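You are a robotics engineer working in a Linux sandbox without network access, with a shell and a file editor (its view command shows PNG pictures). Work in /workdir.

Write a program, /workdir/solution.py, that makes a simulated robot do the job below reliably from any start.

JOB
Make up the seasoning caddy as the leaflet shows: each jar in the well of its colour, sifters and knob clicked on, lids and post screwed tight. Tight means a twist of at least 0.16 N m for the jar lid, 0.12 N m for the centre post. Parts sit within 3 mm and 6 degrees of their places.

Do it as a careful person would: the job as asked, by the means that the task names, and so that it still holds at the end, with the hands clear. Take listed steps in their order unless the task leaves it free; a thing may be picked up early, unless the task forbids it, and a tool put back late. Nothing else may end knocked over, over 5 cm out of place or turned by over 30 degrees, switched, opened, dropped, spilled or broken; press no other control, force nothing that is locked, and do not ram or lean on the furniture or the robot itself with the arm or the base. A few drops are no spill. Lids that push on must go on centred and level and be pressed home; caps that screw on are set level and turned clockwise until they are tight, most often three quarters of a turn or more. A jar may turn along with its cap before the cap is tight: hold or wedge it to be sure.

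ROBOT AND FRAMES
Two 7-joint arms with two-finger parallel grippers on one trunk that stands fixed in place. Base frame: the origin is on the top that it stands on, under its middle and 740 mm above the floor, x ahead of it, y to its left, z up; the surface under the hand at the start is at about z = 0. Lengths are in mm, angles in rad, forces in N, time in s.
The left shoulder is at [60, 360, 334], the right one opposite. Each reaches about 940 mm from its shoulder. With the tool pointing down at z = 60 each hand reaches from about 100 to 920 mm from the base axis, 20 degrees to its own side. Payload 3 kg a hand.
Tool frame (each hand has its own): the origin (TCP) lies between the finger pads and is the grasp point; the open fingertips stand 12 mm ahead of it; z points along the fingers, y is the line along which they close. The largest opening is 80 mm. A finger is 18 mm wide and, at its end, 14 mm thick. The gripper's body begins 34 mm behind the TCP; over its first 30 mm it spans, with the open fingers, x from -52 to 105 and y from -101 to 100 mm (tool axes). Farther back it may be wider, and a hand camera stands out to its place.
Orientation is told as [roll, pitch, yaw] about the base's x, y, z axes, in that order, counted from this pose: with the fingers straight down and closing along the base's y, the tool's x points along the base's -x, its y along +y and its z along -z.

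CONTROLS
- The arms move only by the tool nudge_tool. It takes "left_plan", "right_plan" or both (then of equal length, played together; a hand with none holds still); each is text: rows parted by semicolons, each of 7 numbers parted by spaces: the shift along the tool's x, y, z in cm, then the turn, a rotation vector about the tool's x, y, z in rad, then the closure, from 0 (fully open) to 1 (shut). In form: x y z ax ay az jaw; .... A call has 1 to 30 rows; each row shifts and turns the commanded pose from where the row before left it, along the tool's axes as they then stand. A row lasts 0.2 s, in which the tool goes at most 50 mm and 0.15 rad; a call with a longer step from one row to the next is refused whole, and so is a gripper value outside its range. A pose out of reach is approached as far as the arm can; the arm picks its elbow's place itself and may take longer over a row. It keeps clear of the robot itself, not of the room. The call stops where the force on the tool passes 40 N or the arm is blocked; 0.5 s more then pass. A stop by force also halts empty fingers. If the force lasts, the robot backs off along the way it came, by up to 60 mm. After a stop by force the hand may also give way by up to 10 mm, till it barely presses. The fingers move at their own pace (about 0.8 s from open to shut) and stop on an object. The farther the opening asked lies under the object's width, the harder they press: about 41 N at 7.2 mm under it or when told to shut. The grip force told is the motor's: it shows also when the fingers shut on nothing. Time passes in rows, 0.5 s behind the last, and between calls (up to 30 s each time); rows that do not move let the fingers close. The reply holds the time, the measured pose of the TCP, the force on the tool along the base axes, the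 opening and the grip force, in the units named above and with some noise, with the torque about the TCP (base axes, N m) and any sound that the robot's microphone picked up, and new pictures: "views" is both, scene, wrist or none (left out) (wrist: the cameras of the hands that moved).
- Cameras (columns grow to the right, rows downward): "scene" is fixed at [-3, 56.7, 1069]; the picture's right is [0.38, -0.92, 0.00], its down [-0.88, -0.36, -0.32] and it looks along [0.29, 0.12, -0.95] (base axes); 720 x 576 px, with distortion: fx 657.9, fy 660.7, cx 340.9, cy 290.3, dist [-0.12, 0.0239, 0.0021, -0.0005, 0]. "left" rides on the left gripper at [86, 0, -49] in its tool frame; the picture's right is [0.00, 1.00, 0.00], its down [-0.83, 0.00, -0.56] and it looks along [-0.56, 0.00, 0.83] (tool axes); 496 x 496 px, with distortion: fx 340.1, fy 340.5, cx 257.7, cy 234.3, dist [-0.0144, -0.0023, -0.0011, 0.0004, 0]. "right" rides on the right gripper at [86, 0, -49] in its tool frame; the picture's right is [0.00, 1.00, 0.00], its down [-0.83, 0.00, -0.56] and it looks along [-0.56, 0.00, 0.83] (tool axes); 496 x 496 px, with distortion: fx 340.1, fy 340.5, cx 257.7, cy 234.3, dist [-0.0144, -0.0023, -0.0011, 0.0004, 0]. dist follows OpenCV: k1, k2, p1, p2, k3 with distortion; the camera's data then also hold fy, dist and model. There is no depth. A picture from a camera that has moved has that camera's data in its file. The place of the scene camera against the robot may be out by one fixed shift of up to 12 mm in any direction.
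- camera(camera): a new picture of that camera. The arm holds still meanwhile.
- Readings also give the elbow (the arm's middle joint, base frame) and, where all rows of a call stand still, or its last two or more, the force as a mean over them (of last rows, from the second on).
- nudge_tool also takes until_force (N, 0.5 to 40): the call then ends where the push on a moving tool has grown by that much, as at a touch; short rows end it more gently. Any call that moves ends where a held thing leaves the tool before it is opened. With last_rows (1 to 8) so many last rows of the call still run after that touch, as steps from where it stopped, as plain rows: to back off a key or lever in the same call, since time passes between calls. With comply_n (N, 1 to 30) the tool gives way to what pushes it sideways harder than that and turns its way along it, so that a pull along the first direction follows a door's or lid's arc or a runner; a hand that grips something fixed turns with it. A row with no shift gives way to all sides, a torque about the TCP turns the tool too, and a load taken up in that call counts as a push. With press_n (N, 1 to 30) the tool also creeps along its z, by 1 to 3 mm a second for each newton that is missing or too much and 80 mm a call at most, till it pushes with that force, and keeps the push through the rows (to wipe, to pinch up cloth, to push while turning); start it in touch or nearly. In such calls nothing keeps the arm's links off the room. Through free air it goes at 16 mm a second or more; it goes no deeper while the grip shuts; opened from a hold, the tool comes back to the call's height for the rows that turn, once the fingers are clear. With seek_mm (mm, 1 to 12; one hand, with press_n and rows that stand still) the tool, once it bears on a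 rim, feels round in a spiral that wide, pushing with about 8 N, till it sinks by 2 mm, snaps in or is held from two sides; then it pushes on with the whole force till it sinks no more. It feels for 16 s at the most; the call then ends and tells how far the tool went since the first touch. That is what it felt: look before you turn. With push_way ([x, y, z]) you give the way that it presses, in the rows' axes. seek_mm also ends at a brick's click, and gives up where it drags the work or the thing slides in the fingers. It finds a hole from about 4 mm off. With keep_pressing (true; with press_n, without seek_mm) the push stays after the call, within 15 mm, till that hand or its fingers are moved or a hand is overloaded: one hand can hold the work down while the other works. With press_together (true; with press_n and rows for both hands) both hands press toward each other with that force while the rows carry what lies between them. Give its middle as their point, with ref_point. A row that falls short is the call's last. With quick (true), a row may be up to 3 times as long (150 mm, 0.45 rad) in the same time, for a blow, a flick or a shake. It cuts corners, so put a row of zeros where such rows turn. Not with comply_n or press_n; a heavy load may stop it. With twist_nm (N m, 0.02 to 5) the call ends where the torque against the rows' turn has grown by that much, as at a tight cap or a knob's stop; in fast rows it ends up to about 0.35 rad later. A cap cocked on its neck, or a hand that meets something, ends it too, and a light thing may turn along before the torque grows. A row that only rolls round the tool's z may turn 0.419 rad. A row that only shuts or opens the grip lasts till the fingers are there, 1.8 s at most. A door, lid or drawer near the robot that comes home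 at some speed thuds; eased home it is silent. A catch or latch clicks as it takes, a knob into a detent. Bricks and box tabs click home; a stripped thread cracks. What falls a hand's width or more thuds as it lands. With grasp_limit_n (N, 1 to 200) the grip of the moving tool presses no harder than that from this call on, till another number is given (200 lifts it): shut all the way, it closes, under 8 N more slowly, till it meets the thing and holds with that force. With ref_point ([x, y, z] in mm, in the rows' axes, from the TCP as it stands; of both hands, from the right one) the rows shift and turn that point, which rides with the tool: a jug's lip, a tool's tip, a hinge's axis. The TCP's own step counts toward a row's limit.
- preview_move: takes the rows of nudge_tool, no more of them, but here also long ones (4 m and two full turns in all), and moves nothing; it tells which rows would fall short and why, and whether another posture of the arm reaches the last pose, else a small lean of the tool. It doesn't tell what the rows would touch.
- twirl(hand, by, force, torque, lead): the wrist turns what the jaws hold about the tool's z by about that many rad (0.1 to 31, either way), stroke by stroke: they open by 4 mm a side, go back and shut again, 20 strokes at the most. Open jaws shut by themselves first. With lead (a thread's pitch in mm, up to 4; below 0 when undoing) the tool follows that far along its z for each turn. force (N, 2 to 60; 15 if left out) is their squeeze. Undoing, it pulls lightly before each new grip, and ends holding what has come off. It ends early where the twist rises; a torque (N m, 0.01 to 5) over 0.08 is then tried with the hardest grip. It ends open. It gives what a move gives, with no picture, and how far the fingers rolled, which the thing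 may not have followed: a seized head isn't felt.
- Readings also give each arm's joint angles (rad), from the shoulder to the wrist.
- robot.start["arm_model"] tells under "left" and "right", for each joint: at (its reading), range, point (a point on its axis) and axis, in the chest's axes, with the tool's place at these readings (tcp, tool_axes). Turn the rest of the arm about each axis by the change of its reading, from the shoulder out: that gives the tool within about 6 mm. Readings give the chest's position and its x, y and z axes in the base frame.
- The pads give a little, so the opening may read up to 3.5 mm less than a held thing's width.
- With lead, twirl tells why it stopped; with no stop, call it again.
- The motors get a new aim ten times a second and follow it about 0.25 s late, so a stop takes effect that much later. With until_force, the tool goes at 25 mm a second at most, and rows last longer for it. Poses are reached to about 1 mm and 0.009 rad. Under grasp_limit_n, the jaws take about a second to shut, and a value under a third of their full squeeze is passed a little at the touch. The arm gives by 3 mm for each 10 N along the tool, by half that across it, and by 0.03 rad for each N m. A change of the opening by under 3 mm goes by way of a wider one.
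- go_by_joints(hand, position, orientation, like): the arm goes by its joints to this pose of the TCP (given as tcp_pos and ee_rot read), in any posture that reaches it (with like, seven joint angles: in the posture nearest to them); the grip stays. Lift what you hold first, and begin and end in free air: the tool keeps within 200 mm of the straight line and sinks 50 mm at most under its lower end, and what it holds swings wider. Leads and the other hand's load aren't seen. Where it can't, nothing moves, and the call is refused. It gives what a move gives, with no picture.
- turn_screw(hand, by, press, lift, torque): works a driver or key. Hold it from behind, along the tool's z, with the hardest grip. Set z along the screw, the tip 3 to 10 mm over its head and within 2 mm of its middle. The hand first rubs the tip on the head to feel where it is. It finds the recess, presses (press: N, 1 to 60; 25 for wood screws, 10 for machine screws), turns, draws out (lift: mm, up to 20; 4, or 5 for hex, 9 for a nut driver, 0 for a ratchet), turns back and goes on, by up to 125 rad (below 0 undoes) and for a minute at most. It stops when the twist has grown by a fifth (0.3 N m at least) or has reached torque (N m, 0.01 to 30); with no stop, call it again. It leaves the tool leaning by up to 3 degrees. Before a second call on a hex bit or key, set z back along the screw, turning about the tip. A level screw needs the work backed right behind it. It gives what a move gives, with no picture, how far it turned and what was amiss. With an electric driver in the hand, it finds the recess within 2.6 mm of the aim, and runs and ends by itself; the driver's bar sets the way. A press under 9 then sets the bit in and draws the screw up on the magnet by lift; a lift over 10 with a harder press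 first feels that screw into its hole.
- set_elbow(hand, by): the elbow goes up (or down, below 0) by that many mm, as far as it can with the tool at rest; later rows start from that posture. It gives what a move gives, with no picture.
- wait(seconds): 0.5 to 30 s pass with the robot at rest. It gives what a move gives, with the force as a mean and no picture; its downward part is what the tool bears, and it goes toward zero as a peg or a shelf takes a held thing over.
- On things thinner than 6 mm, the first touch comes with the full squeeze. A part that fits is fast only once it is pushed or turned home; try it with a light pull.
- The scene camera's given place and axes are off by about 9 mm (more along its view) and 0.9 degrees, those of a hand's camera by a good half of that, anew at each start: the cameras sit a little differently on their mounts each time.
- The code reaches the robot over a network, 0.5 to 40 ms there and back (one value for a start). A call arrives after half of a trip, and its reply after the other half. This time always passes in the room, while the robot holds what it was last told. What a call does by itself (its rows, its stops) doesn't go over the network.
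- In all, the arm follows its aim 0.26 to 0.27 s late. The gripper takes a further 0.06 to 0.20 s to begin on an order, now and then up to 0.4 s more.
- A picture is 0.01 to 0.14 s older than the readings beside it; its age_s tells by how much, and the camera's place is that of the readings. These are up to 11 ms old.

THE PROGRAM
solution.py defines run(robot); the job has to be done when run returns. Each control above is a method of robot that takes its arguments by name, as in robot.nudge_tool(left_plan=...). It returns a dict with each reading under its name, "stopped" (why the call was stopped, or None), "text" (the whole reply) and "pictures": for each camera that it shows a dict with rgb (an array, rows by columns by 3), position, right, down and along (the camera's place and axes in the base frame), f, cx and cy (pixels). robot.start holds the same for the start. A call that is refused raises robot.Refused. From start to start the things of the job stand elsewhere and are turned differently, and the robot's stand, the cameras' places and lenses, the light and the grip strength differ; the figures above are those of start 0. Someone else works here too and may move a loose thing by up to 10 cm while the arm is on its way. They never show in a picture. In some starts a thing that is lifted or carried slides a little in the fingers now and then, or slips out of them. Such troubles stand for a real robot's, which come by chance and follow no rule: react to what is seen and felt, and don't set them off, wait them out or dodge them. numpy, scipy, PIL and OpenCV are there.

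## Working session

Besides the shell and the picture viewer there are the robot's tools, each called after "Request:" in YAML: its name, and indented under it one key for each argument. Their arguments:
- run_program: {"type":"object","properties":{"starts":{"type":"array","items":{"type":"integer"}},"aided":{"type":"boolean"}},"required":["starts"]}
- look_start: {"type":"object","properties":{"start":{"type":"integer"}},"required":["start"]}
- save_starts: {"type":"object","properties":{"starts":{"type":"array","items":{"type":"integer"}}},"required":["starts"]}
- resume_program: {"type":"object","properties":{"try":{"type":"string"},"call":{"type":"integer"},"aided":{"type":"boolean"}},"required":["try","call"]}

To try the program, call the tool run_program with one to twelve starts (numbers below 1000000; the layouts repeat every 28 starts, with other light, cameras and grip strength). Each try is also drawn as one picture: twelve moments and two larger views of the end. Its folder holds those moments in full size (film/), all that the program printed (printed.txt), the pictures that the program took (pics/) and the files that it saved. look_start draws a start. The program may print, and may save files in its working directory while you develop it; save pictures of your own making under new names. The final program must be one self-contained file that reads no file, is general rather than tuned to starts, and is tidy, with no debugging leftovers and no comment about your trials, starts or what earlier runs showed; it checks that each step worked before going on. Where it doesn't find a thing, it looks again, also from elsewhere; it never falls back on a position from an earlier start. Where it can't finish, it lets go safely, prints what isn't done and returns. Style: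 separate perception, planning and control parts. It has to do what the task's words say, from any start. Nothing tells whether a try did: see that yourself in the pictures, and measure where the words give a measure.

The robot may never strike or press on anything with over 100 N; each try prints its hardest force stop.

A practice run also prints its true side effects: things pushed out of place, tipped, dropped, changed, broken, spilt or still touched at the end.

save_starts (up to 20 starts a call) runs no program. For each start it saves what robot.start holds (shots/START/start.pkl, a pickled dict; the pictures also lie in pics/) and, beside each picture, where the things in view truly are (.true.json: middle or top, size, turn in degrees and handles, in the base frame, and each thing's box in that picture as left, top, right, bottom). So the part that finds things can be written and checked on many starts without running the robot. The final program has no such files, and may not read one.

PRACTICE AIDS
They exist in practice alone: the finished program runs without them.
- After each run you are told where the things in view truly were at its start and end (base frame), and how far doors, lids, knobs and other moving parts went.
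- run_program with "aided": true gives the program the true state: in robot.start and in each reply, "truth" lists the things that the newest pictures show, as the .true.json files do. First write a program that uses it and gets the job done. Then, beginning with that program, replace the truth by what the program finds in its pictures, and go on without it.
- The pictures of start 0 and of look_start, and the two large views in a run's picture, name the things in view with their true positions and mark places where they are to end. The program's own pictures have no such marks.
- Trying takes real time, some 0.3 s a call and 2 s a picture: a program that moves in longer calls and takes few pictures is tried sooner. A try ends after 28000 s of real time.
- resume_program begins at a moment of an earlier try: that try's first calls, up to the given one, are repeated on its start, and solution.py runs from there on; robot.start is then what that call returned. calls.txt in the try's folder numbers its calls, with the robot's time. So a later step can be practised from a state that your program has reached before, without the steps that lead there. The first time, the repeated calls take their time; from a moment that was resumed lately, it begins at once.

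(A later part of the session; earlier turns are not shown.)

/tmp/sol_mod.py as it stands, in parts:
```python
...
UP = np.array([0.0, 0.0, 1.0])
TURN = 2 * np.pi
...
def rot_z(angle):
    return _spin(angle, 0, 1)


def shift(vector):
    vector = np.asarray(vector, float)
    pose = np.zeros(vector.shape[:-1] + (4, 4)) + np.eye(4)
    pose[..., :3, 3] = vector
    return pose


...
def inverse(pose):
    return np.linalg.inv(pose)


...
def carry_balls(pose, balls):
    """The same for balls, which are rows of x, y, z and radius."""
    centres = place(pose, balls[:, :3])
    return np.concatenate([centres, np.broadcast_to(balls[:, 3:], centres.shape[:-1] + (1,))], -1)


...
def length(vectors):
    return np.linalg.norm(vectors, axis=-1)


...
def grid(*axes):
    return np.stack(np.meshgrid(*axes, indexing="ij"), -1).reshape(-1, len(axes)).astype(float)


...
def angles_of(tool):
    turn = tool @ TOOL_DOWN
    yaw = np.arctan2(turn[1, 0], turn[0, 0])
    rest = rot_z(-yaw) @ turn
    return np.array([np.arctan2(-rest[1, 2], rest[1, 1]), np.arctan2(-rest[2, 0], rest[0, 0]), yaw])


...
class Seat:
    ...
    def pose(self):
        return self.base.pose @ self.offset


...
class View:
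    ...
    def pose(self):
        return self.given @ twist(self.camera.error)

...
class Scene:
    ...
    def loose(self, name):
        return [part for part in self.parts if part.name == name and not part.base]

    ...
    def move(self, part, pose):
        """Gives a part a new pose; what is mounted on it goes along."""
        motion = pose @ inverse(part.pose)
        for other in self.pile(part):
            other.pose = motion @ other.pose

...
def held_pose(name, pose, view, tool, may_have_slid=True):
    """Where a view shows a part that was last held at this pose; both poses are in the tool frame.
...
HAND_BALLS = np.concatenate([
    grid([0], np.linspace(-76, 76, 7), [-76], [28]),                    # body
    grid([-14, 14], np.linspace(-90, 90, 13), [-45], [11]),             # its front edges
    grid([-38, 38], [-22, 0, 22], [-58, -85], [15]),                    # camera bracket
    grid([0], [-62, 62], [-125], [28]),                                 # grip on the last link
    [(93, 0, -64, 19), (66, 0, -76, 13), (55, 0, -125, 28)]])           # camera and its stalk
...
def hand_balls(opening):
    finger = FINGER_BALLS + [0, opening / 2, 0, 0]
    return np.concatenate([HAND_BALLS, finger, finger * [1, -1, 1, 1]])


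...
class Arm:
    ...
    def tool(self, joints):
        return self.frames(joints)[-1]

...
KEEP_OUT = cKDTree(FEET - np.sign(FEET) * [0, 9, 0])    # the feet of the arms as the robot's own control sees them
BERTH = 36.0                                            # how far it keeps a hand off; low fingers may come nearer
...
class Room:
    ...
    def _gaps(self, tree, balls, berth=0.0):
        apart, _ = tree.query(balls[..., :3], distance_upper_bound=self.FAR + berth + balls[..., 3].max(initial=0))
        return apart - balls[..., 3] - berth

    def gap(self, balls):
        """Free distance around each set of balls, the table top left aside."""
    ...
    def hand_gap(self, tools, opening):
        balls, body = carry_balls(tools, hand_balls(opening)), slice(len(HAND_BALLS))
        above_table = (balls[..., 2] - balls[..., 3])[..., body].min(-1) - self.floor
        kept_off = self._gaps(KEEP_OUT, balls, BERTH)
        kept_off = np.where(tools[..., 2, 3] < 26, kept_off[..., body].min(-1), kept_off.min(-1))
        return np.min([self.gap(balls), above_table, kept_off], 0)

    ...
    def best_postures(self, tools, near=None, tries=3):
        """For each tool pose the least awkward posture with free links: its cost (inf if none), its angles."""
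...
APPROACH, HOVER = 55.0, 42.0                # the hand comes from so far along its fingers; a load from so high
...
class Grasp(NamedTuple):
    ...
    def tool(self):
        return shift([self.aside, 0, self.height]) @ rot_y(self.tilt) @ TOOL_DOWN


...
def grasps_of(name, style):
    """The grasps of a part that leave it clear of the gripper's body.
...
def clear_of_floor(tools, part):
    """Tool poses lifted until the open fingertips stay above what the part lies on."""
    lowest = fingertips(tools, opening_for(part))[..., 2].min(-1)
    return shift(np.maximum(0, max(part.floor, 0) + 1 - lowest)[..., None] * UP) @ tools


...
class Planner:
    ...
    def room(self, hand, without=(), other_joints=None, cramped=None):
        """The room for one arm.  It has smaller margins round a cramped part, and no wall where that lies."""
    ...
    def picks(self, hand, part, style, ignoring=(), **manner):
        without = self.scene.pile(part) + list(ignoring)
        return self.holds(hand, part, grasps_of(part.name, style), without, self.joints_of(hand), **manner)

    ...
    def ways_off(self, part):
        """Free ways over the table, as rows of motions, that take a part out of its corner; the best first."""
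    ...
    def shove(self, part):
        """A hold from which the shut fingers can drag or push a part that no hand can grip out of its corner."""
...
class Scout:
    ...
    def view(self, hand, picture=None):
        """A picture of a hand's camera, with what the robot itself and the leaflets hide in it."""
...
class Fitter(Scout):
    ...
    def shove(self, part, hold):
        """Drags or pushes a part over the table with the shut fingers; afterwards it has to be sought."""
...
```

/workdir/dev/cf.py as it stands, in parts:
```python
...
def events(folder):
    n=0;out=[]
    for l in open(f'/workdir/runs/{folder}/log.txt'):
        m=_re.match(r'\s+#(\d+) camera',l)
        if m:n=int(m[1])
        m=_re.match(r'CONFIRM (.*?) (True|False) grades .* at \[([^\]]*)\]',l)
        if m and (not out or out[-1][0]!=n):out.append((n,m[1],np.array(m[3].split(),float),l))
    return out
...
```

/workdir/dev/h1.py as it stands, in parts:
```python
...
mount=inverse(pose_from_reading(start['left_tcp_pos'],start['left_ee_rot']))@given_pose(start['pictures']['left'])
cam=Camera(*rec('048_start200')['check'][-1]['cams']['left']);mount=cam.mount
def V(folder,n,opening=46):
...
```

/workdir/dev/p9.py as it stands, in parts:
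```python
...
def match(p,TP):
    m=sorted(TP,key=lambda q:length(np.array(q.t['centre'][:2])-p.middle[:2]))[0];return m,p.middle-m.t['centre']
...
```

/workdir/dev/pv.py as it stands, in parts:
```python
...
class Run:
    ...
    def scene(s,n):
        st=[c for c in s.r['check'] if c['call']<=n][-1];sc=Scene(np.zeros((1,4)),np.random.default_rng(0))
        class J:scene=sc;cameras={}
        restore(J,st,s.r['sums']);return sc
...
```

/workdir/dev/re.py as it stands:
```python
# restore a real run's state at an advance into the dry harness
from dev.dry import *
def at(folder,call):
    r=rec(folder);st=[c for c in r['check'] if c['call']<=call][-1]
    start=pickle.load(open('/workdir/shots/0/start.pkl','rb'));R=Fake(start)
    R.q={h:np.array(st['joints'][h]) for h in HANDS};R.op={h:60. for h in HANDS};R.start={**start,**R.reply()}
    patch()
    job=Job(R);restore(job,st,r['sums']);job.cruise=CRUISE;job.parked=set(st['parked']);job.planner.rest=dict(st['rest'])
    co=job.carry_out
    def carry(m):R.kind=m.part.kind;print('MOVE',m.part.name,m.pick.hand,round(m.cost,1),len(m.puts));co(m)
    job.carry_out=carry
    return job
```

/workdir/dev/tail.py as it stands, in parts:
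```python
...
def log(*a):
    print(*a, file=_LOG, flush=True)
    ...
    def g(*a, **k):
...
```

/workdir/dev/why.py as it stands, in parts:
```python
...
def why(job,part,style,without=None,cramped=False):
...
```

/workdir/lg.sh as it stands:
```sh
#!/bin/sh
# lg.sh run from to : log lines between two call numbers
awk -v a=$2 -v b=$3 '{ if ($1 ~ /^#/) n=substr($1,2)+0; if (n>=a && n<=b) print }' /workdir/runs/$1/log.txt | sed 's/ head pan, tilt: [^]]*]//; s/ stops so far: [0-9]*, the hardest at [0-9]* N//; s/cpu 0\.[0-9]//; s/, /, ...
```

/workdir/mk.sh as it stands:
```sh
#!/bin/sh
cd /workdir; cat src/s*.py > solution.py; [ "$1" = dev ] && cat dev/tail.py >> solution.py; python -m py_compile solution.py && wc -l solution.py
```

```bash
cd /workdir && export OMP_NUM_THREADS=1 OPENBLAS_NUM_THREADS=1 && cat > dev/some.py <<'E'
import sys,glob,cv2,numpy as np,os
f=sys.argv[1];a=int(sys.argv[2]);b=int(sys.argv[3])
ps=sorted(glob.glob(f'/workdir/runs/{f}/pics/*.png'),key=lambda p:int(os.path.basename(p).split('_')[0]))
ps=[p for p in ps if 'scene' not in p];print(len(ps));ps=ps[a:b]
ims=[]
for p in ps:
    im=cv2.resize(cv2.imread(p),(190,190),interpolation=cv2.INTER_AREA);cv2.putText(im,os.path.basename(p)[:5],(4,14),0,0.45,(0,255,255),1);ims.append(im)
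while len(ims)%8: ims.append(np.zeros_like(ims[0]))
cv2.imwrite('/workdir/'+sys.argv[4],np.vstack([np.hstack(ims[i:i+8]) for i in range(0,len(ims),8)]))
E
python -m dev.some 047_start210 44 84 a.png; python -m dev.some 047_start202 24 64 b.png; cat dryall.sh; (timeout 500 sh dryall.sh 4 13 2>&1 | tail -12)
```

```text
104
135
export OMP_NUM_THREADS=1 OPENBLAS_NUM_THREADS=1; cd /workdir; echo "$@" | tr ' ' '\n' | xargs -P2 -I{} sh -c 'python -m dev.dry {} > /tmp/dry{}.txt 2>&1'; for n in "$@"; do uniq /tmp/dry$n.txt | grep -v "made up\|given up"; done
Traceback (most recent call last):
  File "/tmp/sol_mod.py", line 918, in grade
    support = fit_edges({part: sights}, {part: spread}, reaches=reaches)[part]
              ~~~~~~~~~^^^^^^^^^^^^^^^^^^^^^^^^^^^^^^^^^^^^^^^^^^^^^^^^^
  File "/tmp/sol_mod.py", line 518, in fit_edges
    first, second = visible_edges(part.shape, part.pose, view, depth)
                    ~~~~~~~~~~~~~^^^^^^^^^^^^^^^^^^^^^^^^^^^^^^^^^^^^
  File "/tmp/sol_mod.py", line 470, in visible_edges
    index = index[view.shows(place(to_camera, middles[index]), depth)[1]]
                  ^^^^^^^^^^
AttributeError: 'Dummy' object has no attribute 'shows'
== 13 blue:l44>46(table)[6] green*:r26>43(table)[11] red:r9>9(table)[5] sifter:r11>11(table)[3] sifter:r23>23(table)[5] lid:l23>23(table)[7] lid:r48>48(table)[9] knob:l6>11(table)[4] | sim 926 calls 442 cpu 70 tops [205. 252. 293. 407.]
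```

View /workdir/a.png

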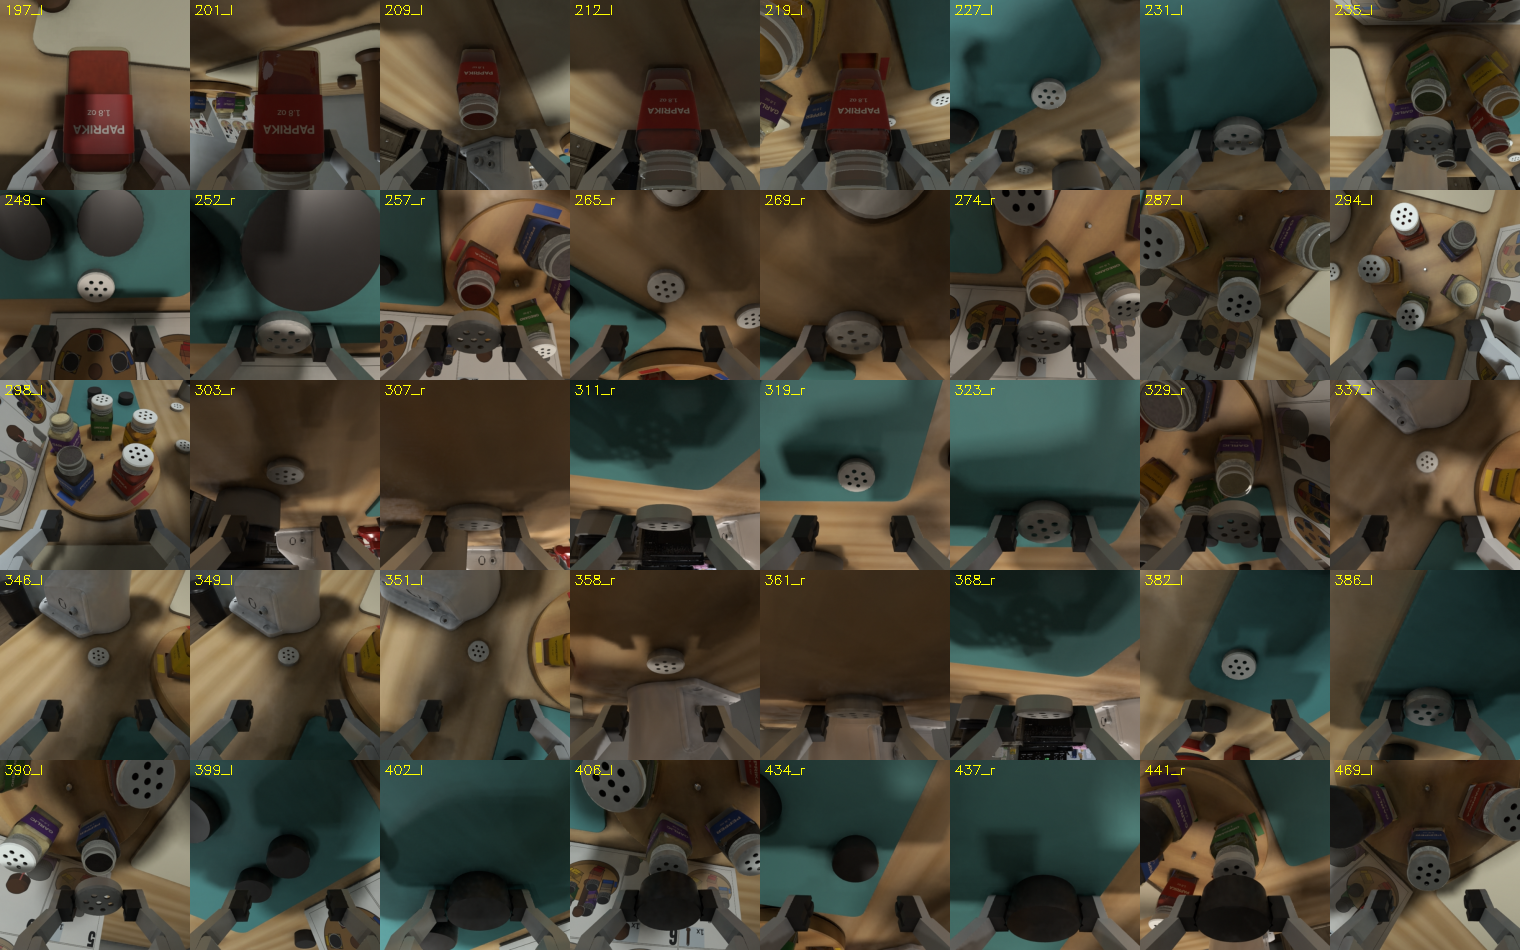

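View /workdir/b.png

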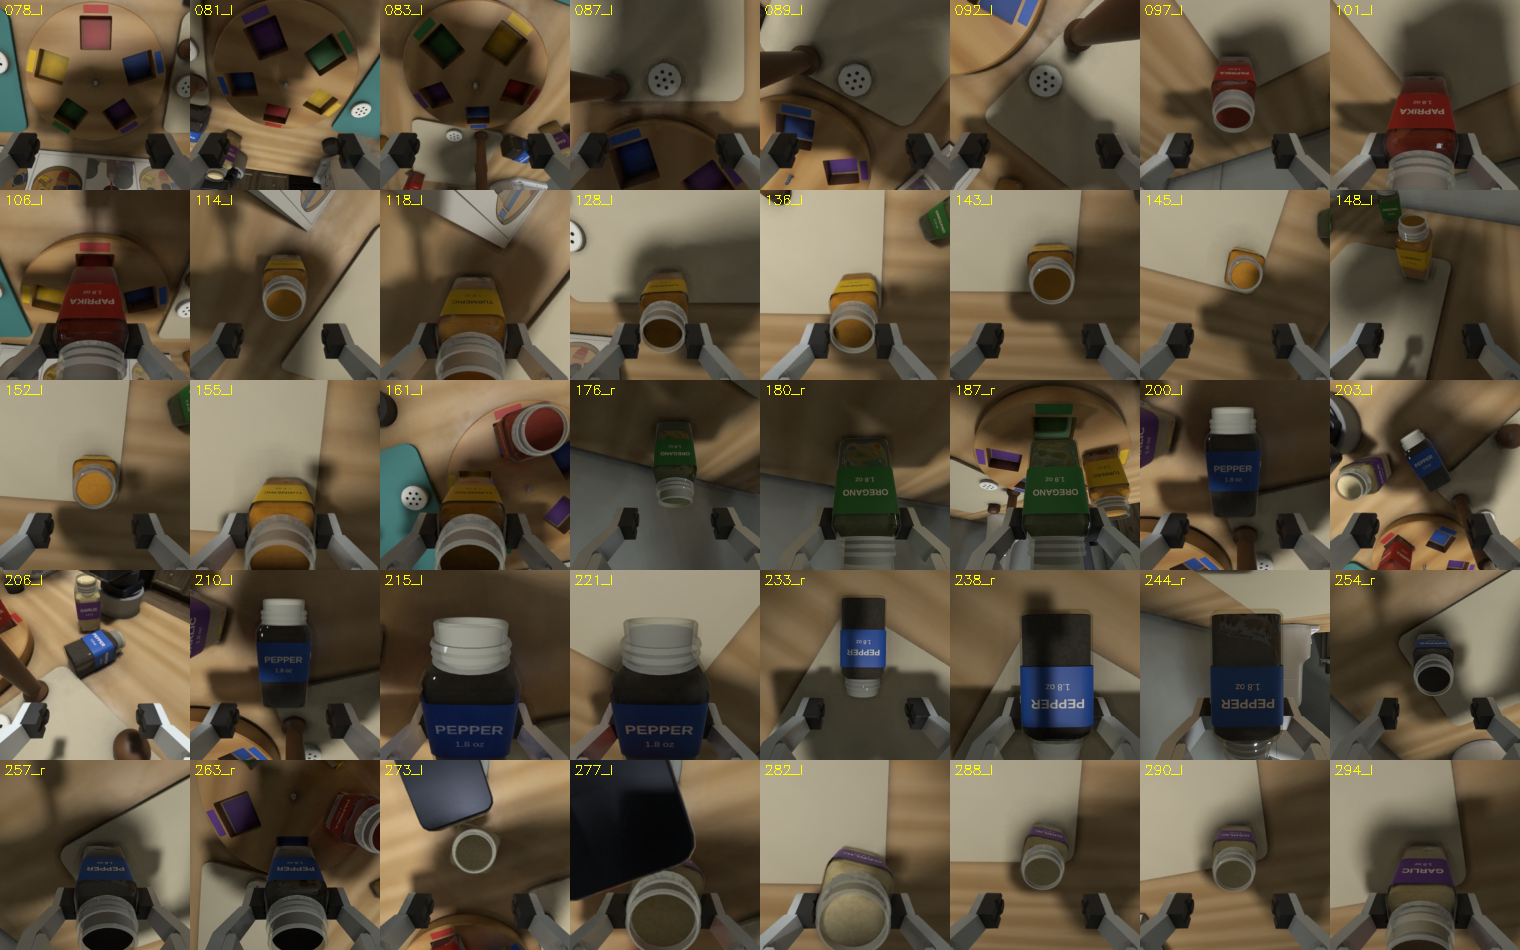

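```bash
cd /workdir && grep -n "def patch" -A16 dev/dry.py | cut -c1-200
```

```text
41:def patch():
42-    Scout.view=lambda s,hand,picture=None:Dummy(s.rig.tool(hand)@s.cameras[hand].mount)
43-    Scene.confirm=lambda s,p,v:True
44-    Scene.refind_caddy=lambda s,v,r:True
45-    L.held_pose=lambda name,pose,*a:pose
46-    def nosearch(s,name,around):
47-        if not isinstance(around,str):raise Unsafe('search '+name)
48-    Scout.search=nosearch
49-def dry(n,verbose=True,edit=None):
50-    start=pickle.load(open(f'/workdir/shots/{n}/start.pkl','rb'));R=Fake(start);patch()
51-    job=R.job=Job(R);restore(job,*SC[n]);job.cruise=CRUISE
52-    for p in job.scene.parts:p.sights=[]
53-    if edit:edit(job)
54-    job.park('left');job.park('right');out=[]
55-    co,mc=job.carry_out,job.move_caddy
56-    def carry(m):
57-        R.kind=m.part.kind;t=time.process_time()
```

```bash
cd /workdir && export OMP_NUM_THREADS=1 OPENBLAS_NUM_THREADS=1 && sed -i 's/^    Scene.refind_caddy=lambda s,v,r:True/&\n    Scene.is_gone=lambda *a:False/' dev/dry.py && cat dev/why.py && cat > dev/h2.py <<'E'
from dev.re import *
from dev.why import why
r=rec('045_start126')
for c in r['check']:
    n=[(p[0],p[1][:2,3].round().tolist()) for p in c['parts'] if p[0]=='sifter' and p[2] is None]
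    print(c['call'],c['parts'][0][1][:2,3].round(),n)
    if len(n)==1: call=c['call'];break
job=at('045_start126',call)
part=job.scene.loose('sifter')[0];p0=part.pose.copy();print(p0[:3,3])
for cad in (None,(323,295,70)):
    if cad: job.scene.move(job.scene.caddy,shift([cad[0],cad[1],0])@rot_z(np.radians(-19.4)))
    for dx,dy in product((-2,0,2),(-2,0,2)):
        part.pose=shift([123+dx,242+dy,0])
        print(cad,dx,dy,[len(job.planner.picks('right',part,s,cramped=s!='wide')) for s in ('wide','low')])
part.pose=shift([123,242,0]);why(job,part,'low',cramped=True)
E
python -m dev.h2
```

```text
from dev.dry import *
def top(scene,out=None,sc=0.55):
    im=np.full((int(950*sc),int(1900*sc),3),255,np.uint8);y0=scene.caddy.pose[1,3]
    def px(p):return np.int32(np.c_[(y0+950-p[:,1])*sc,(800-p[:,0])*sc])
    def dots(P,c,r=1):
        for u in px(P):cv2.circle(im,tuple(map(int,u)),r,c,-1)
    dots(scene.table.cells[scene.floor.ravel()>0],(230,230,200),3);dots(scene.leaflets,(170,170,170));dots(scene.clutter,(0,140,255),2);dots(STAND[STAND[:,2]<141],(90,90,90))
    C=dict(red=(0,0,255),yellow=(0,200,220),green=(0,160,0),purple=(200,0,160),blue=(255,60,0),lid=(0,0,0),sifter=(200,150,150),post=(30,60,120),knob=(30,60,120),caddy=(120,170,220))
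    for p in scene.parts:dots(p.cloud(),C[p.name.split()[0]])
    for h in HANDS:
        for r in UPRIGHT_REACH:cv2.circle(im,tuple(map(int,px(SHOULDER[h][None])[0])),int(r*sc),(200,220,200))
    b,l,r=scene.walls;cv2.polylines(im,[px(np.array([[b,-1200],[b,l],[-100,l]]))],False,(0,0,0))
    if out:cv2.imwrite(out,im)
    return im
def arm_parts(room,joints):
    links,tool=room.arm.balls(joints)
    hand=carry_balls(tool,np.r_[HAND_BALLS[::2],HAND_BALLS[-3:-2],[(0,40,0,12),(0,-40,0,12)]])
    column=links[...,LINK_OF_BALL<=1,:];moving,outer=links[...,LINK_OF_BALL>=2,:],links[...,LINK_OF_BALL>=4,:]
    return dict(things=room.gap(moving),table=(moving[...,2]-moving[...,3]).min(-1),outcol=ball_gap(outer,column),handcol=ball_gap(hand,column),
      handarm=ball_gap(hand,links[...,(LINK_OF_BALL>=2)&(LINK_OF_BALL<=4),:]),other=ball_gap(np.concatenate([moving,hand],-2),room.other))
def why(job,part,style,without=None,cramped=False):
    pl=job.planner;print(part.name,style,part.middle.round(),'lean',np.degrees(lean(part.pose)).round(),'axis',part.pose[:3,2],'radii',[round(length(part.middle[:2]-SHOULDER[h][:2])) for h in HANDS])
    grasps=grasps_of(part.name,style);without=without or [part]
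    for hand in HANDS:
        room,opening=pl.room(hand,without),OPENING[part.kind]
        if part.shape.square:ways=grid(np.arange(4)*TURN/4,[0,.3,-.3] if cramped else [0],range(len(grasps)))
        else:ways=grid(np.arctan2(part.pose[2,1],part.pose[2,0])+np.arange(24)*TURN/24,[0],range(len(grasps)))
        exact=part.pose@rot_z(ways[:,0]+ways[:,1])@np.array([g.tool for g in grasps])[ways[:,2].astype(int)]
        tools=clear_of_floor(exact,part);lift=(tools-exact)[:,2,3]
        gaps=room.hand_gap(tools[:,None]@shift(-UP*np.linspace(0,APPROACH,4)[:,None]),opening).min(1)
        a=(lift<(4.5 if part.kind=='sifter' else 8))&(tools[:,2,2]<-.35);b=a&(gaps>1.5)
        idx,q=room.arm.postures(tools);ik=np.zeros(len(tools),bool);ik[idx]=True
        c,_=room.best_postures(tools)
        hs=pl.holds(hand,part,grasps,without,cramped=cramped)
        print('  ',hand,'n',len(tools),'down',a.sum(),'gap',b.sum(),'maxgap(ik)',gaps[a&ik].max().round(1) if (a&ik).any() else None,'ik',(a&ik).sum(),(b&ik).sum(),'free',(a&np.isfinite(c)).sum(),(b&np.isfinite(c)).sum(),'holds',[round(h.grasp.tilt,1) for h in hs])
        sel=b[idx]
        if sel.any() and not (b&np.isfinite(c)).any():
            g=room.arm_gap(q[sel]);i=g.argmax();print('      best arm gap',g[i].round(),{k:int(v) for k,v in arm_parts(room,q[sel][i]).items()},q[sel][i])
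def save(job,n):
    s=job.scene
    pickle.dump(dict(parts=[(p.name,p.pose,s.parts.index(p.base) if p.base else None) for p in s.parts],leaflets=s.leaflets,clutter=s.clutter,walls=s.walls,near_walls=s.near_walls,
      cams={h:(c.mount,c.error,c.cast) for h,c in job.cameras.items()}),open(f'/tmp/stuck{n}.pkl','wb'))
def stuck(n):
    start=pickle.load(open(f'/workdir/shots/{n%100}/start.pkl','rb'));R=Fake(start);patch()
    job=Job(R);restore(job,pickle.load(open(f'/tmp/stuck{n}.pkl','rb')),SC[n%100][1]);job.cruise=CRUISE;job.park('left');job.park('right');return job
def explain(job):
    kind=next((k for k in STEPS if job.scene.open_seats(k)),None)
    for p in job.scene.parts:
        if p.kind==kind and not p.base:
            why(job,p,'wide');why(job,p,'low',cramped=True)
            if not p.stands and kind in('jar','post'):why(job,p,'across',cramped=True)
    for s in job.scene.open_seats(kind) if kind else[]:
        print('SEAT',end=' ');why(job,Part(s.name,s.pose),'fitting',s.base.stack())
if __name__=='__main__':
    L.PATIENCE=0
    for n in map(int,sys.argv[1:]):
        job=dry(n,False);top(job.scene,f'/tmp/top{n}.png');save(job,n);explain(job)
78 [316. 308.] [('sifter', [211.0, -79.0]), ('sifter', [157.0, 128.0]), ('sifter', [123.0, 241.0]), ('sifter', [399.0, 65.0]), ('sifter', [81.0, 73.0])]
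97 [316. 308.] [('sifter', [211.0, -79.0]), ('sifter', [157.0, 128.0]), ('sifter', [123.0, 241.0]), ('sifter', [399.0, 65.0]), ('sifter', [81.0, 73.0])]
114 [316. 308.] [('sifter', [211.0, -79.0]), ('sifter', [157.0, 128.0]), ('sifter', [123.0, 241.0]), ('sifter', [399.0, 65.0]), ('sifter', [81.0, 73.0])]
130 [315. 309.] [('sifter', [211.0, -79.0]), ('sifter', [157.0, 128.0]), ('sifter', [123.0, 241.0]), ('sifter', [399.0, 65.0]), ('sifter', [81.0, 73.0])]
144 [315. 309.] [('sifter', [211.0, -79.0]), ('sifter', [157.0, 128.0]), ('sifter', [123.0, 241.0]), ('sifter', [399.0, 65.0]), ('sifter', [81.0, 73.0])]
157 [317. 296.] [('sifter', [211.0, -79.0]), ('sifter', [157.0, 128.0]), ('sifter', [123.0, 241.0]), ('sifter', [399.0, 65.0]), ('sifter', [81.0, 73.0])]
175 [317. 296.] [('sifter', [211.0, -79.0]), ('sifter', [157.0, 128.0]), ('sifter', [123.0, 241.0]), ('sifter', [399.0, 65.0]), ('sifter', [81.0, 73.0])]
190 [317. 296.] [('sifter', [211.0, -79.0]), ('sifter', [157.0, 128.0]), ('sifter', [123.0, 241.0]), ('sifter', [399.0, 65.0]), ('sifter', [81.0, 73.0])]
205 [317. 296.] [('sifter', [157.0, 128.0]), ('sifter', [123.0, 241.0]), ('sifter', [399.0, 65.0]), ('sifter', [81.0, 73.0])]
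226 [317. 296.] [('sifter', [157.0, 128.0]), ('sifter', [123.0, 241.0]), ('sifter', [81.0, 73.0])]
241 [317. 296.] [('sifter', [123.0, 241.0]), ('sifter', [81.0, 73.0])]
259 [318. 298.] [('sifter', [123.0, 241.0]), ('sifter', [81.0, 73.0])]
279 [318. 298.] [('sifter', [123.0, 241.0]), ('sifter', [244.0, -80.0])]
295 [318. 298.] [('sifter', [123.0, 241.0])]
[122.82 241.35  -0.03]
None -2 -2 [0, 1]
None -2 0 [0, 0]
None -2 2 [0, 0]
None 0 -2 [0, 0]
None 0 0 [0, 0]
None 0 2 [0, 0]
None 2 -2 [0, 0]
None 2 0 [0, 0]
None 2 2 [0, 0]
(323, 295, 70) -2 -2 [0, 2]
(323, 295, 70) -2 0 [0, 1]
(323, 295, 70) -2 2 [0, 1]
(323, 295, 70) 0 -2 [0, 2]
(323, 295, 70) 0 0 [0, 2]
(323, 295, 70) 0 2 [0, 0]
(323, 295, 70) 2 -2 [0, 1]
(323, 295, 70) 2 0 [0, 0]
(323, 295, 70) 2 2 [0, 0]
sifter low [123. 242.   4.] lean 0.0 axis [0. 0. 1.] radii [134, 605]
   left n 1224 down 1224 gap 3 maxgap(ik) -1.2 ik 375 0 free 113 0 holds []
   right n 1224 down 1224 gap 3 maxgap(ik) 1.9 ik 943 2 free 60 2 holds [np.float64(-0.4), np.float64(-0.4)]
```

```bash
cd /workdir && export OMP_NUM_THREADS=1 OPENBLAS_NUM_THREADS=1 && ./lg.sh 045_start126 295 325 170 | grep -v "^  #" ; cat > dev/h2.py <<'E'
from dev.re import *
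job=at('045_start126',295)
part=job.scene.loose('sifter')[0]
pl=job.planner
for pos in ([123,242,0],[125,244,0]):
    part.pose=shift(pos)
    grasps=grasps_of('sifter','low');room=pl.room('right',[part],cramped=part)
    ways=grid(np.arange(96)*TURN/96,range(len(grasps)))
    exact=part.pose@rot_z(ways[:,0])@np.array([g.tool for g in grasps])[ways[:,1].astype(int)]
    tools=clear_of_floor(exact,part);lift=(tools-exact)[:,2,3]
    gaps=room.hand_gap(tools[:,None]@shift(-UP*np.linspace(0,APPROACH,4)[:,None]),53).min(1)
    u=np.flatnonzero((gaps>-3)&(lift<4.5))
    c,_=room.best_postures(tools[u])
    for i,cc in sorted(zip(u,c),key=lambda a:-gaps[a[0]])[:14]:
        T=tools[i]@shift(-UP*np.linspace(0,APPROACH,4)[:,None]);b=carry_balls(T,hand_balls(53));ko=room._gaps(KEEP_OUT,b,BERTH)
        print(pos,round(np.degrees(ways[i,0]),1),np.round(grasps[int(ways[i,1])],2),gaps[i].round(1),round(cc,1),'things',room.gap(b).round(),'ko body',ko[:,:len(HAND_BALLS)].min(1).round(),'ko all',ko.min(1).round(),T[:,2,3].round())
    t=time.process_time();print('shove',pl.shove(part) is not None,[m[-1,:2,3].round().tolist() for m in pl.ways_off(part)],time.process_time()-t)
E
python -m dev.h2
```

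```text
ADVANCE sifter at call 295
SHOVE sifter left at [122.8 241.4   4.3] by [ 53. -53.   0.] tilt 1.00
CONFIRM sifter True grades [0.69,0.68,0.39,0.15,0.69,0.68] moved [-0.2  0.3  0. ] at [122.7 241.7   4.3] err [-0.3 -0.3 -0.7] tilt 0:0
ADVANCE sifter at call 309
FIND sifter [[139.0,227.0,4.0]]
ADVANCE sifter at call 313
MOVE sifter left from [138.6 227.    4.3] to table [140. 664.   0.] cost 11.4
CONFIRM sifter True grades [0.69,0.69,0.48,0.48,0.76,0.75] moved [ 0.2 -0.   0. ] at [138.8 227.    4.3] err [-0.2 -0.  -0.7] tilt 0:0
HELD sifter support [0.84] best 0.84 change [ 1.   0.1  0.4 -0.  -0.6 -0. ] given err [ 0.1 -0.1 -0.7] tilt 0:0 seen err [ 0.2  0.8 -0.2] tilt 1:0
[123, 242, 0] 108.8 [14.   -0.45 -6.  ] 5.2 inf things [ 8.  7. 12. 21.] ko body [ 5. 15. 25. 34.] ko all [-1. 10. 24. 34.] [16. 32. 49. 65.]
[123, 242, 0] 112.5 [14.   -0.45 -6.  ] 4.7 0.9 things [ 5.  6. 10. 16.] ko body [ 7. 16. 26. 36.] ko all [ 1. 12. 26. 36.] [16. 32. 49. 65.]
[123, 242, 0] 105.0 [14.   -0.45 -6.  ] 3.8 inf things [ 8. 10. 16. 27.] ko body [ 4. 14. 23. 33.] ko all [-3.  8. 23. 33.] [16. 32. 49. 65.]
[123, 242, 0] 101.2 [14.   -0.45 -6.  ] 2.4 inf things [10. 13. 20. 33.] ko body [ 2. 12. 22. 31.] ko all [-6.  6. 21. 31.] [16. 32. 49. 65.]
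[123, 242, 0] 116.2 [14.   -0.45 -6.  ] 1.4 0.8 things [ 1.  6.  8. 12.] ko body [ 8. 18. 27. 37.] ko all [ 3. 14. 27. 37.] [16. 32. 49. 65.]
[123, 242, 0] 116.2 [14.   -0.45  0.  ] 1.1 1.3 things [ 1.  4.  7. 10.] ko body [ 2. 12. 21. 31.] ko all [-3.  8. 21. 31.] [16. 32. 49. 65.]
[123, 242, 0] 97.5 [14.   -0.45 -6.  ] 1.0 inf things [13. 17. 25. 39.] ko body [ 1. 11. 20. 30.] ko all [-8.  4. 19. 30.] [16. 32. 49. 65.]
[123, 242, 0] 112.5 [14.   -0.45  0.  ] 0.7 0.9 things [ 4.  7. 10. 14.] ko body [ 1. 11. 20. 30.] ko all [-5.  6. 20. 30.] [16. 32. 49. 65.]
[123, 242, 0] 120.0 [14.   -0.45  0.  ] -0.2 0.7 things [-0.  1.  2.  8.] ko body [ 2. 12. 21. 31.] ko all [-1. 10. 21. 31.] [16. 32. 49. 65.]
[123, 242, 0] 93.8 [14.   -0.45 -6.  ] -0.3 inf things [17. 22. 31. 44.] ko body [-0.  9. 18. 28.] ko all [-10.   1.  17.  28.] [16. 32. 49. 65.]
[123, 242, 0] 108.8 [14.   -0.45  0.  ] -0.7 inf things [ 7.  8. 11. 18.] ko body [-1.  9. 19. 28.] ko all [-7.  4. 19. 28.] [16. 32. 49. 65.]
[123, 242, 0] 123.8 [14.   -0.45  0.  ] -1.2 0.6 things [-1.  0. -1.  7.] ko body [ 2. 12. 21. 31.] ko all [ 1. 12. 21. 31.] [16. 32. 49. 65.]
[123, 242, 0] 266.3 [14.   0.9  6. ] -1.2 inf things [27. 43. 45. 42.] ko body [10. 23. 36. 49.] ko all [-15.   1.  18.  35.] [16. 27. 38. 50.]
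[123, 242, 0] 270.0 [14.   0.9  6. ] -1.2 inf things [26. 39. 45. 37.] ko body [10. 24. 37. 50.] ko all [-13.   3.  20.  38.] [16. 27. 38. 50.]
shove True [[40.0, -97.0], [53.0, -53.0], [23.0, -55.0], [42.0, -42.0], [69.0, -29.0], [-0.0, -105.0], [-0.0, -60.0], [55.0, -23.0], [57.0, -139.0], [-23.0, -55.0], [-40.0, -97.0], [-74.0, -74.0], [-42.0, -42.0], [-0.0, -165.0], [-63.0, -152.0], [45.0, 0.0]] 23.030331082000004
[125, 244, 0] 108.8 [14.   -0.45 -6.  ] 4.0 inf things [ 5.  5. 10. 19.] ko body [ 4. 14. 23. 33.] ko all [-2.  9. 23. 33.] [16. 32. 49. 65.]
[125, 244, 0] 105.0 [14.   -0.45 -6.  ] 2.6 inf things [ 6.  7. 13. 24.] ko body [ 3. 12. 22. 32.] ko all [-5.  7. 21. 32.] [16. 32. 49. 65.]
[125, 244, 0] 112.5 [14.   -0.45 -6.  ] 1.9 0.9 things [ 2.  4.  7. 13.] ko body [ 5. 15. 25. 35.] ko all [-0. 11. 25. 35.] [16. 32. 49. 65.]
[125, 244, 0] 101.2 [14.   -0.45 -6.  ] 1.2 inf things [ 7. 10. 18. 30.] ko body [ 1. 11. 20. 30.] ko all [-7.  5. 19. 30.] [16. 32. 49. 65.]
[125, 244, 0] 97.5 [14.   -0.45 -6.  ] -0.1 inf things [10. 14. 23. 36.] ko body [-0. 10. 19. 28.] ko all [-9.  2. 17. 28.] [16. 32. 49. 65.]
[125, 244, 0] 112.5 [14.   -0.45  0.  ] -0.5 0.8 things [ 1.  5.  8. 11.] ko body [-1.  9. 19. 29.] ko all [-6.  5. 19. 29.] [16. 32. 49. 65.]
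[125, 244, 0] 266.3 [14.   0.9  6. ] -1.2 inf things [26. 41. 45. 43.] ko body [ 9. 22. 35. 48.] ko all [-17.  -1.  17.  34.] [16. 27. 38. 50.]
[125, 244, 0] 270.0 [14.   0.9  6. ] -1.2 inf things [24. 37. 45. 39.] ko body [ 9. 23. 36. 49.] ko all [-15.   2.  19.  37.] [16. 27. 38. 50.]
[125, 244, 0] 273.7 [14.   0.9  6. ] -1.2 inf things [17. 30. 44. 36.] ko body [ 9. 23. 37. 50.] ko all [-12.   4.  21.  39.] [16. 27. 38. 50.]
[125, 244, 0] 277.5 [14.   0.9  0. ] -1.2 inf things [ 8. 21. 34. 38.] ko body [ 4. 18. 32. 45.] ko all [-16.   1.  18.  36.] [16. 27. 38. 50.]
[125, 244, 0] 277.5 [14.   0.9  6. ] -1.2 inf things [11. 24. 37. 33.] ko body [ 9. 24. 37. 51.] ko all [-10.   6.  24.  41.] [16. 27. 38. 50.]
[125, 244, 0] 281.2 [14.   0.9  0. ] -1.2 inf things [ 4. 15. 29. 36.] ko body [ 4. 18. 32. 46.] ko all [-14.   3.  21.  38.] [16. 27. 38. 50.]
[125, 244, 0] 281.2 [14.   0.9  6. ] -1.2 inf things [ 5. 19. 31. 31.] ko body [ 9. 24. 38. 52.] ko all [-8.  9. 26. 44.] [16. 27. 38. 50.]
[125, 244, 0] 285.0 [14.   0.9  0. ] -1.2 inf things [ 1. 10. 24. 37.] ko body [ 3. 18. 33. 47.] ko all [-12.   5.  23.  41.] [16. 27. 38. 50.]
shove False [[40.0, -97.0], [53.0, -53.0], [23.0, -55.0], [42.0, -42.0], [69.0, -29.0], [-0.0, -105.0], [52.0, -125.0], [-0.0, -60.0], [55.0, -23.0], [-23.0, -55.0], [-40.0, -97.0], [-74.0, -74.0], [-85.0, -85.0], [-42.0, -42.0], [-0.0, -165.0], [-63.0, -152.0], [45.0, 0.0]] 29.789672387999993
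```

```bash
cd /workdir && export OMP_NUM_THREADS=1 OPENBLAS_NUM_THREADS=1 && cat > dev/e1.py <<'E'
from dev.ed import sub
sub('s4b_plan','''            level_y = np.arctan2(part.pose[2, 1], part.pose[2, 0])
            ways = grid(level_y + np.arange(24) * TURN / 24, [0], range(len(grasps)))
''','''            level_y, count = np.arctan2(part.pose[2, 1], part.pose[2, 0]), 64 if cramped and not part.lies else 24
            ways = grid(level_y + np.arange(count) * TURN / count, [0], range(len(grasps)))
''')
E
python -m dev.e1; cat > dev/h3.py <<'E'
# held_pose on the pictures of a logged run: pick picture, then hover picture
from dev.pv import *
import re
R=Run('048_start200');lines=open('/workdir/runs/048_start200/log.txt').read().split('\n')
prev=None;out=[]
for i,l in enumerate(lines):
    if l.startswith('MOVE'): seat=' to seat' in l;prev=None
    if l.startswith('HELD') and seat:
        name=l[5:l.index(' support')];n=int(re.match(r'  #(\d+) camera',lines[i-1])[1])
        v,t=R.view(n),R.tool(n)
        if prev is None:
            g=min(grasps_of(name,'fitting'),key=lambda g:abs(g.tilt-angles_of(t)[1]));prev=held_pose(name,inverse(g.tool),v,t,False)
        else:
            t0=time.process_time();p=held_pose(name,prev,v,t);out.append((name,round(float(length((p-prev)[:3,3])),1),round(time.process_time()-t0,1)))
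print(out)
E
python -m dev.h3; timeout 550 sh dryall.sh 14 4 2>&1 | tail -12
```

```text
[('green jar', 0.0, 0.2), ('purple jar', 0.3, 0.2), ('blue jar', 0.2, 0.2), ('yellow jar', 0.1, 0.2), ('red jar', 0.1, 0.2), ('sifter', 0.2, 0.1), ('sifter', 0.5, 0.1), ('sifter', 1.6, 0.0), ('sifter', 0.9, 0.1), ('sifter', 0.9, 0.1), ('lid', 0.4, 0.1), ('lid', 7.2, 0.1), ('lid', 0.3, 0.1), ('lid', 0.2, 0.1), ('lid', 0.1, 0.1), ('post', 0.2, 0.0), ('knob', 0.8, 0.0)]
== 14 CADDY l 18mm 74deg red:l44>46(table)[8] CADDY r 0mm 143deg sifter:r23>23(table)[6] sifter:r26>26(table)[9] CADDY l 0mm -138deg lid:r11>11(table)[3] | sim 893 calls 455 cpu 51 tops [219. 249. 279. 436.]
== 4 CADDY l 51mm 143deg sifter:l46>46(table)[9] CADDY l 0mm 143deg sifter:r11>11(table)[7] sifter:l6>11(table)[4] CADDY l 0mm -143deg lid:r23>23(table)[6] lid:l11>11(table)[3] CADDY l 0mm -29deg lid*:l52>52(table)[13] | sim 976 calls 489 cpu 94 tops [216. 249. 290. 675.]
```

```bash
cd /workdir && grep "^HELD lid" runs/048_start200/log.txt | cut -c1-170 | awk '{print}' | sed -n 1,12p
```

```text
HELD lid support [0.7] best 0.7 change [ 0.7  0.1 -0.5 -0.   0.5  0. ] given err [-0.5  0.4 -0.7] tilt 0:0 seen err [ 0.   0.9 -0.2] tilt 0:0
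HELD lid support [0.66] best 0.66 change [-0.3 -0.1  0.2  0.2 -0.3 -0. ] given err [-0.3 -0.   0.1] tilt 1:0 seen err [ 0.1 -0.  -0.1] tilt 0:0
HELD lid support [0.74] best 0.74 change [ 0.9 -0.1 -0.5 -0.   0.6 -0. ] given err [-0.3  0.3 -0.7] tilt 0:0 seen err [ 0.7  0.1 -0.2] tilt 1:0
HELD lid support [0.2] best 0.71 change [-0.2  0.2  7.2  0.5  0.1  0. ] given err [-0.1  0.4  7.2] tilt 0:0 seen err [0.1 0.3 0.1] tilt 1:0
HELD lid support [0.82] best 0.82 change [ 1.1  0.1 -1.1 -0.2  0.2  0. ] given err [-0.5  0.1 -0.6] tilt 0:0 seen err [ 0.5  1.3 -0. ] tilt 0:0
HELD lid support [0.87] best 0.87 change [-0.2  0.1  0.2 -0.   0.1  0. ] given err [1.  0.9 0.3] tilt 0:0 seen err [0.9 0.7 0.2] tilt 0:0
HELD lid support [0.72] best 0.72 change [ 0.9 -0.  -0.8 -0.2  0.6  0. ] given err [-0.6 -0.4 -0.7] tilt 0:0 seen err [ 0.3 -0.4  0.1] tilt 1:0
HELD lid support [0.68] best 0.68 change [-0.2 -0.   0.   0.1 -0.1 -0. ] given err [0.1 0.8 0.5] tilt 0:0 seen err [-0.1  0.7  0.5] tilt 0:0
HELD lid support [0.65] best 0.65 change [ 0.3  0.1 -0.3  0.4  0.6  0.1] given err [ 0.6 -0.1 -0.7] tilt 0:0 seen err [ 0.4  0.1 -0.3] tilt 1:0
HELD lid support [0.77] best 0.77 change [-0.4 -0.   0.2 -0.  -0.3 -0. ] given err [-0.6  0.1  0.8] tilt 1:0 seen err [-0.3 -0.1  0.5] tilt 0:0
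HELD lid support [0.65] best 0.65 change [-0.4  0.1 -1.1 -0.1 -0.2  0. ] given err [-0.4  0.  -0.7] tilt 0:0 seen err [ 0.1 -0.   0.3] tilt 0:0
HELD lid support [0.72] best 0.72 change [-0.1 -0.1 -0.1 -0.2  0.5  0. ] given err [-0.   0.3  0.2] tilt 0:0 seen err [0.1 0.3 0.2] tilt 1:0
```

```bash
cd /workdir && ./mk.sh && python -m dev.tidy && diff final_047.py solution.py; cp solution.py final_049.py
```

```text
2834 solution.py
blank runs []
long [] trailing []
unused ['__str__']
io ['                print(f"Setback: {setback}")', '                print(f"While withdrawing: {trouble}")', '        print("Not fitted: " + ", ".join(undone) if undone else "The caddy is made up.")', '        print(f"Stopped: {trouble}")']
1214c1214
<     If it isn't clearly there, it may have slid down between the pads or swung round them.
---
>     If it isn't clearly there, it may have swung round the pads or slid down between them, right to their tips.
1218c1218
<     for slide, swing in product(np.arange(0, SHAPES[name].height / 3 + 4, 5), (0, 0.25, -0.25)):
---
>     for slide, swing in product(np.arange(0, max(SHAPES[name].height / 3, 21), 4), (0, 0.25, -0.25)):
1799,1800c1799,1800
<             level_y = np.arctan2(part.pose[2, 1], part.pose[2, 0])
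<             ways = grid(level_y + np.arange(24) * TURN / 24, [0], range(len(grasps)))
---
>             level_y, count = np.arctan2(part.pose[2, 1], part.pose[2, 0]), 64 if cramped and not part.lies else 24
>             ways = grid(level_y + np.arange(count) * TURN / count, [0], range(len(grasps)))
2606a2607,2608
>         if not is_in():
>             self.view_past_load()
2645c2647,2648
<         if self.planner.free_turn(hand, part, way) < min(abs(angle), 0.5):
---
>         by_the_tips = (rig.tool(hand) - part.pose)[2, 3] > GRASP_HEIGHTS[part.kind][0] + 7
>         if by_the_tips or self.planner.free_turn(hand, part, way) < min(abs(angle), 0.5):
2733a2737,2738
>             if not self.step_at_hand():
>                 self.inspect(move.part)
```

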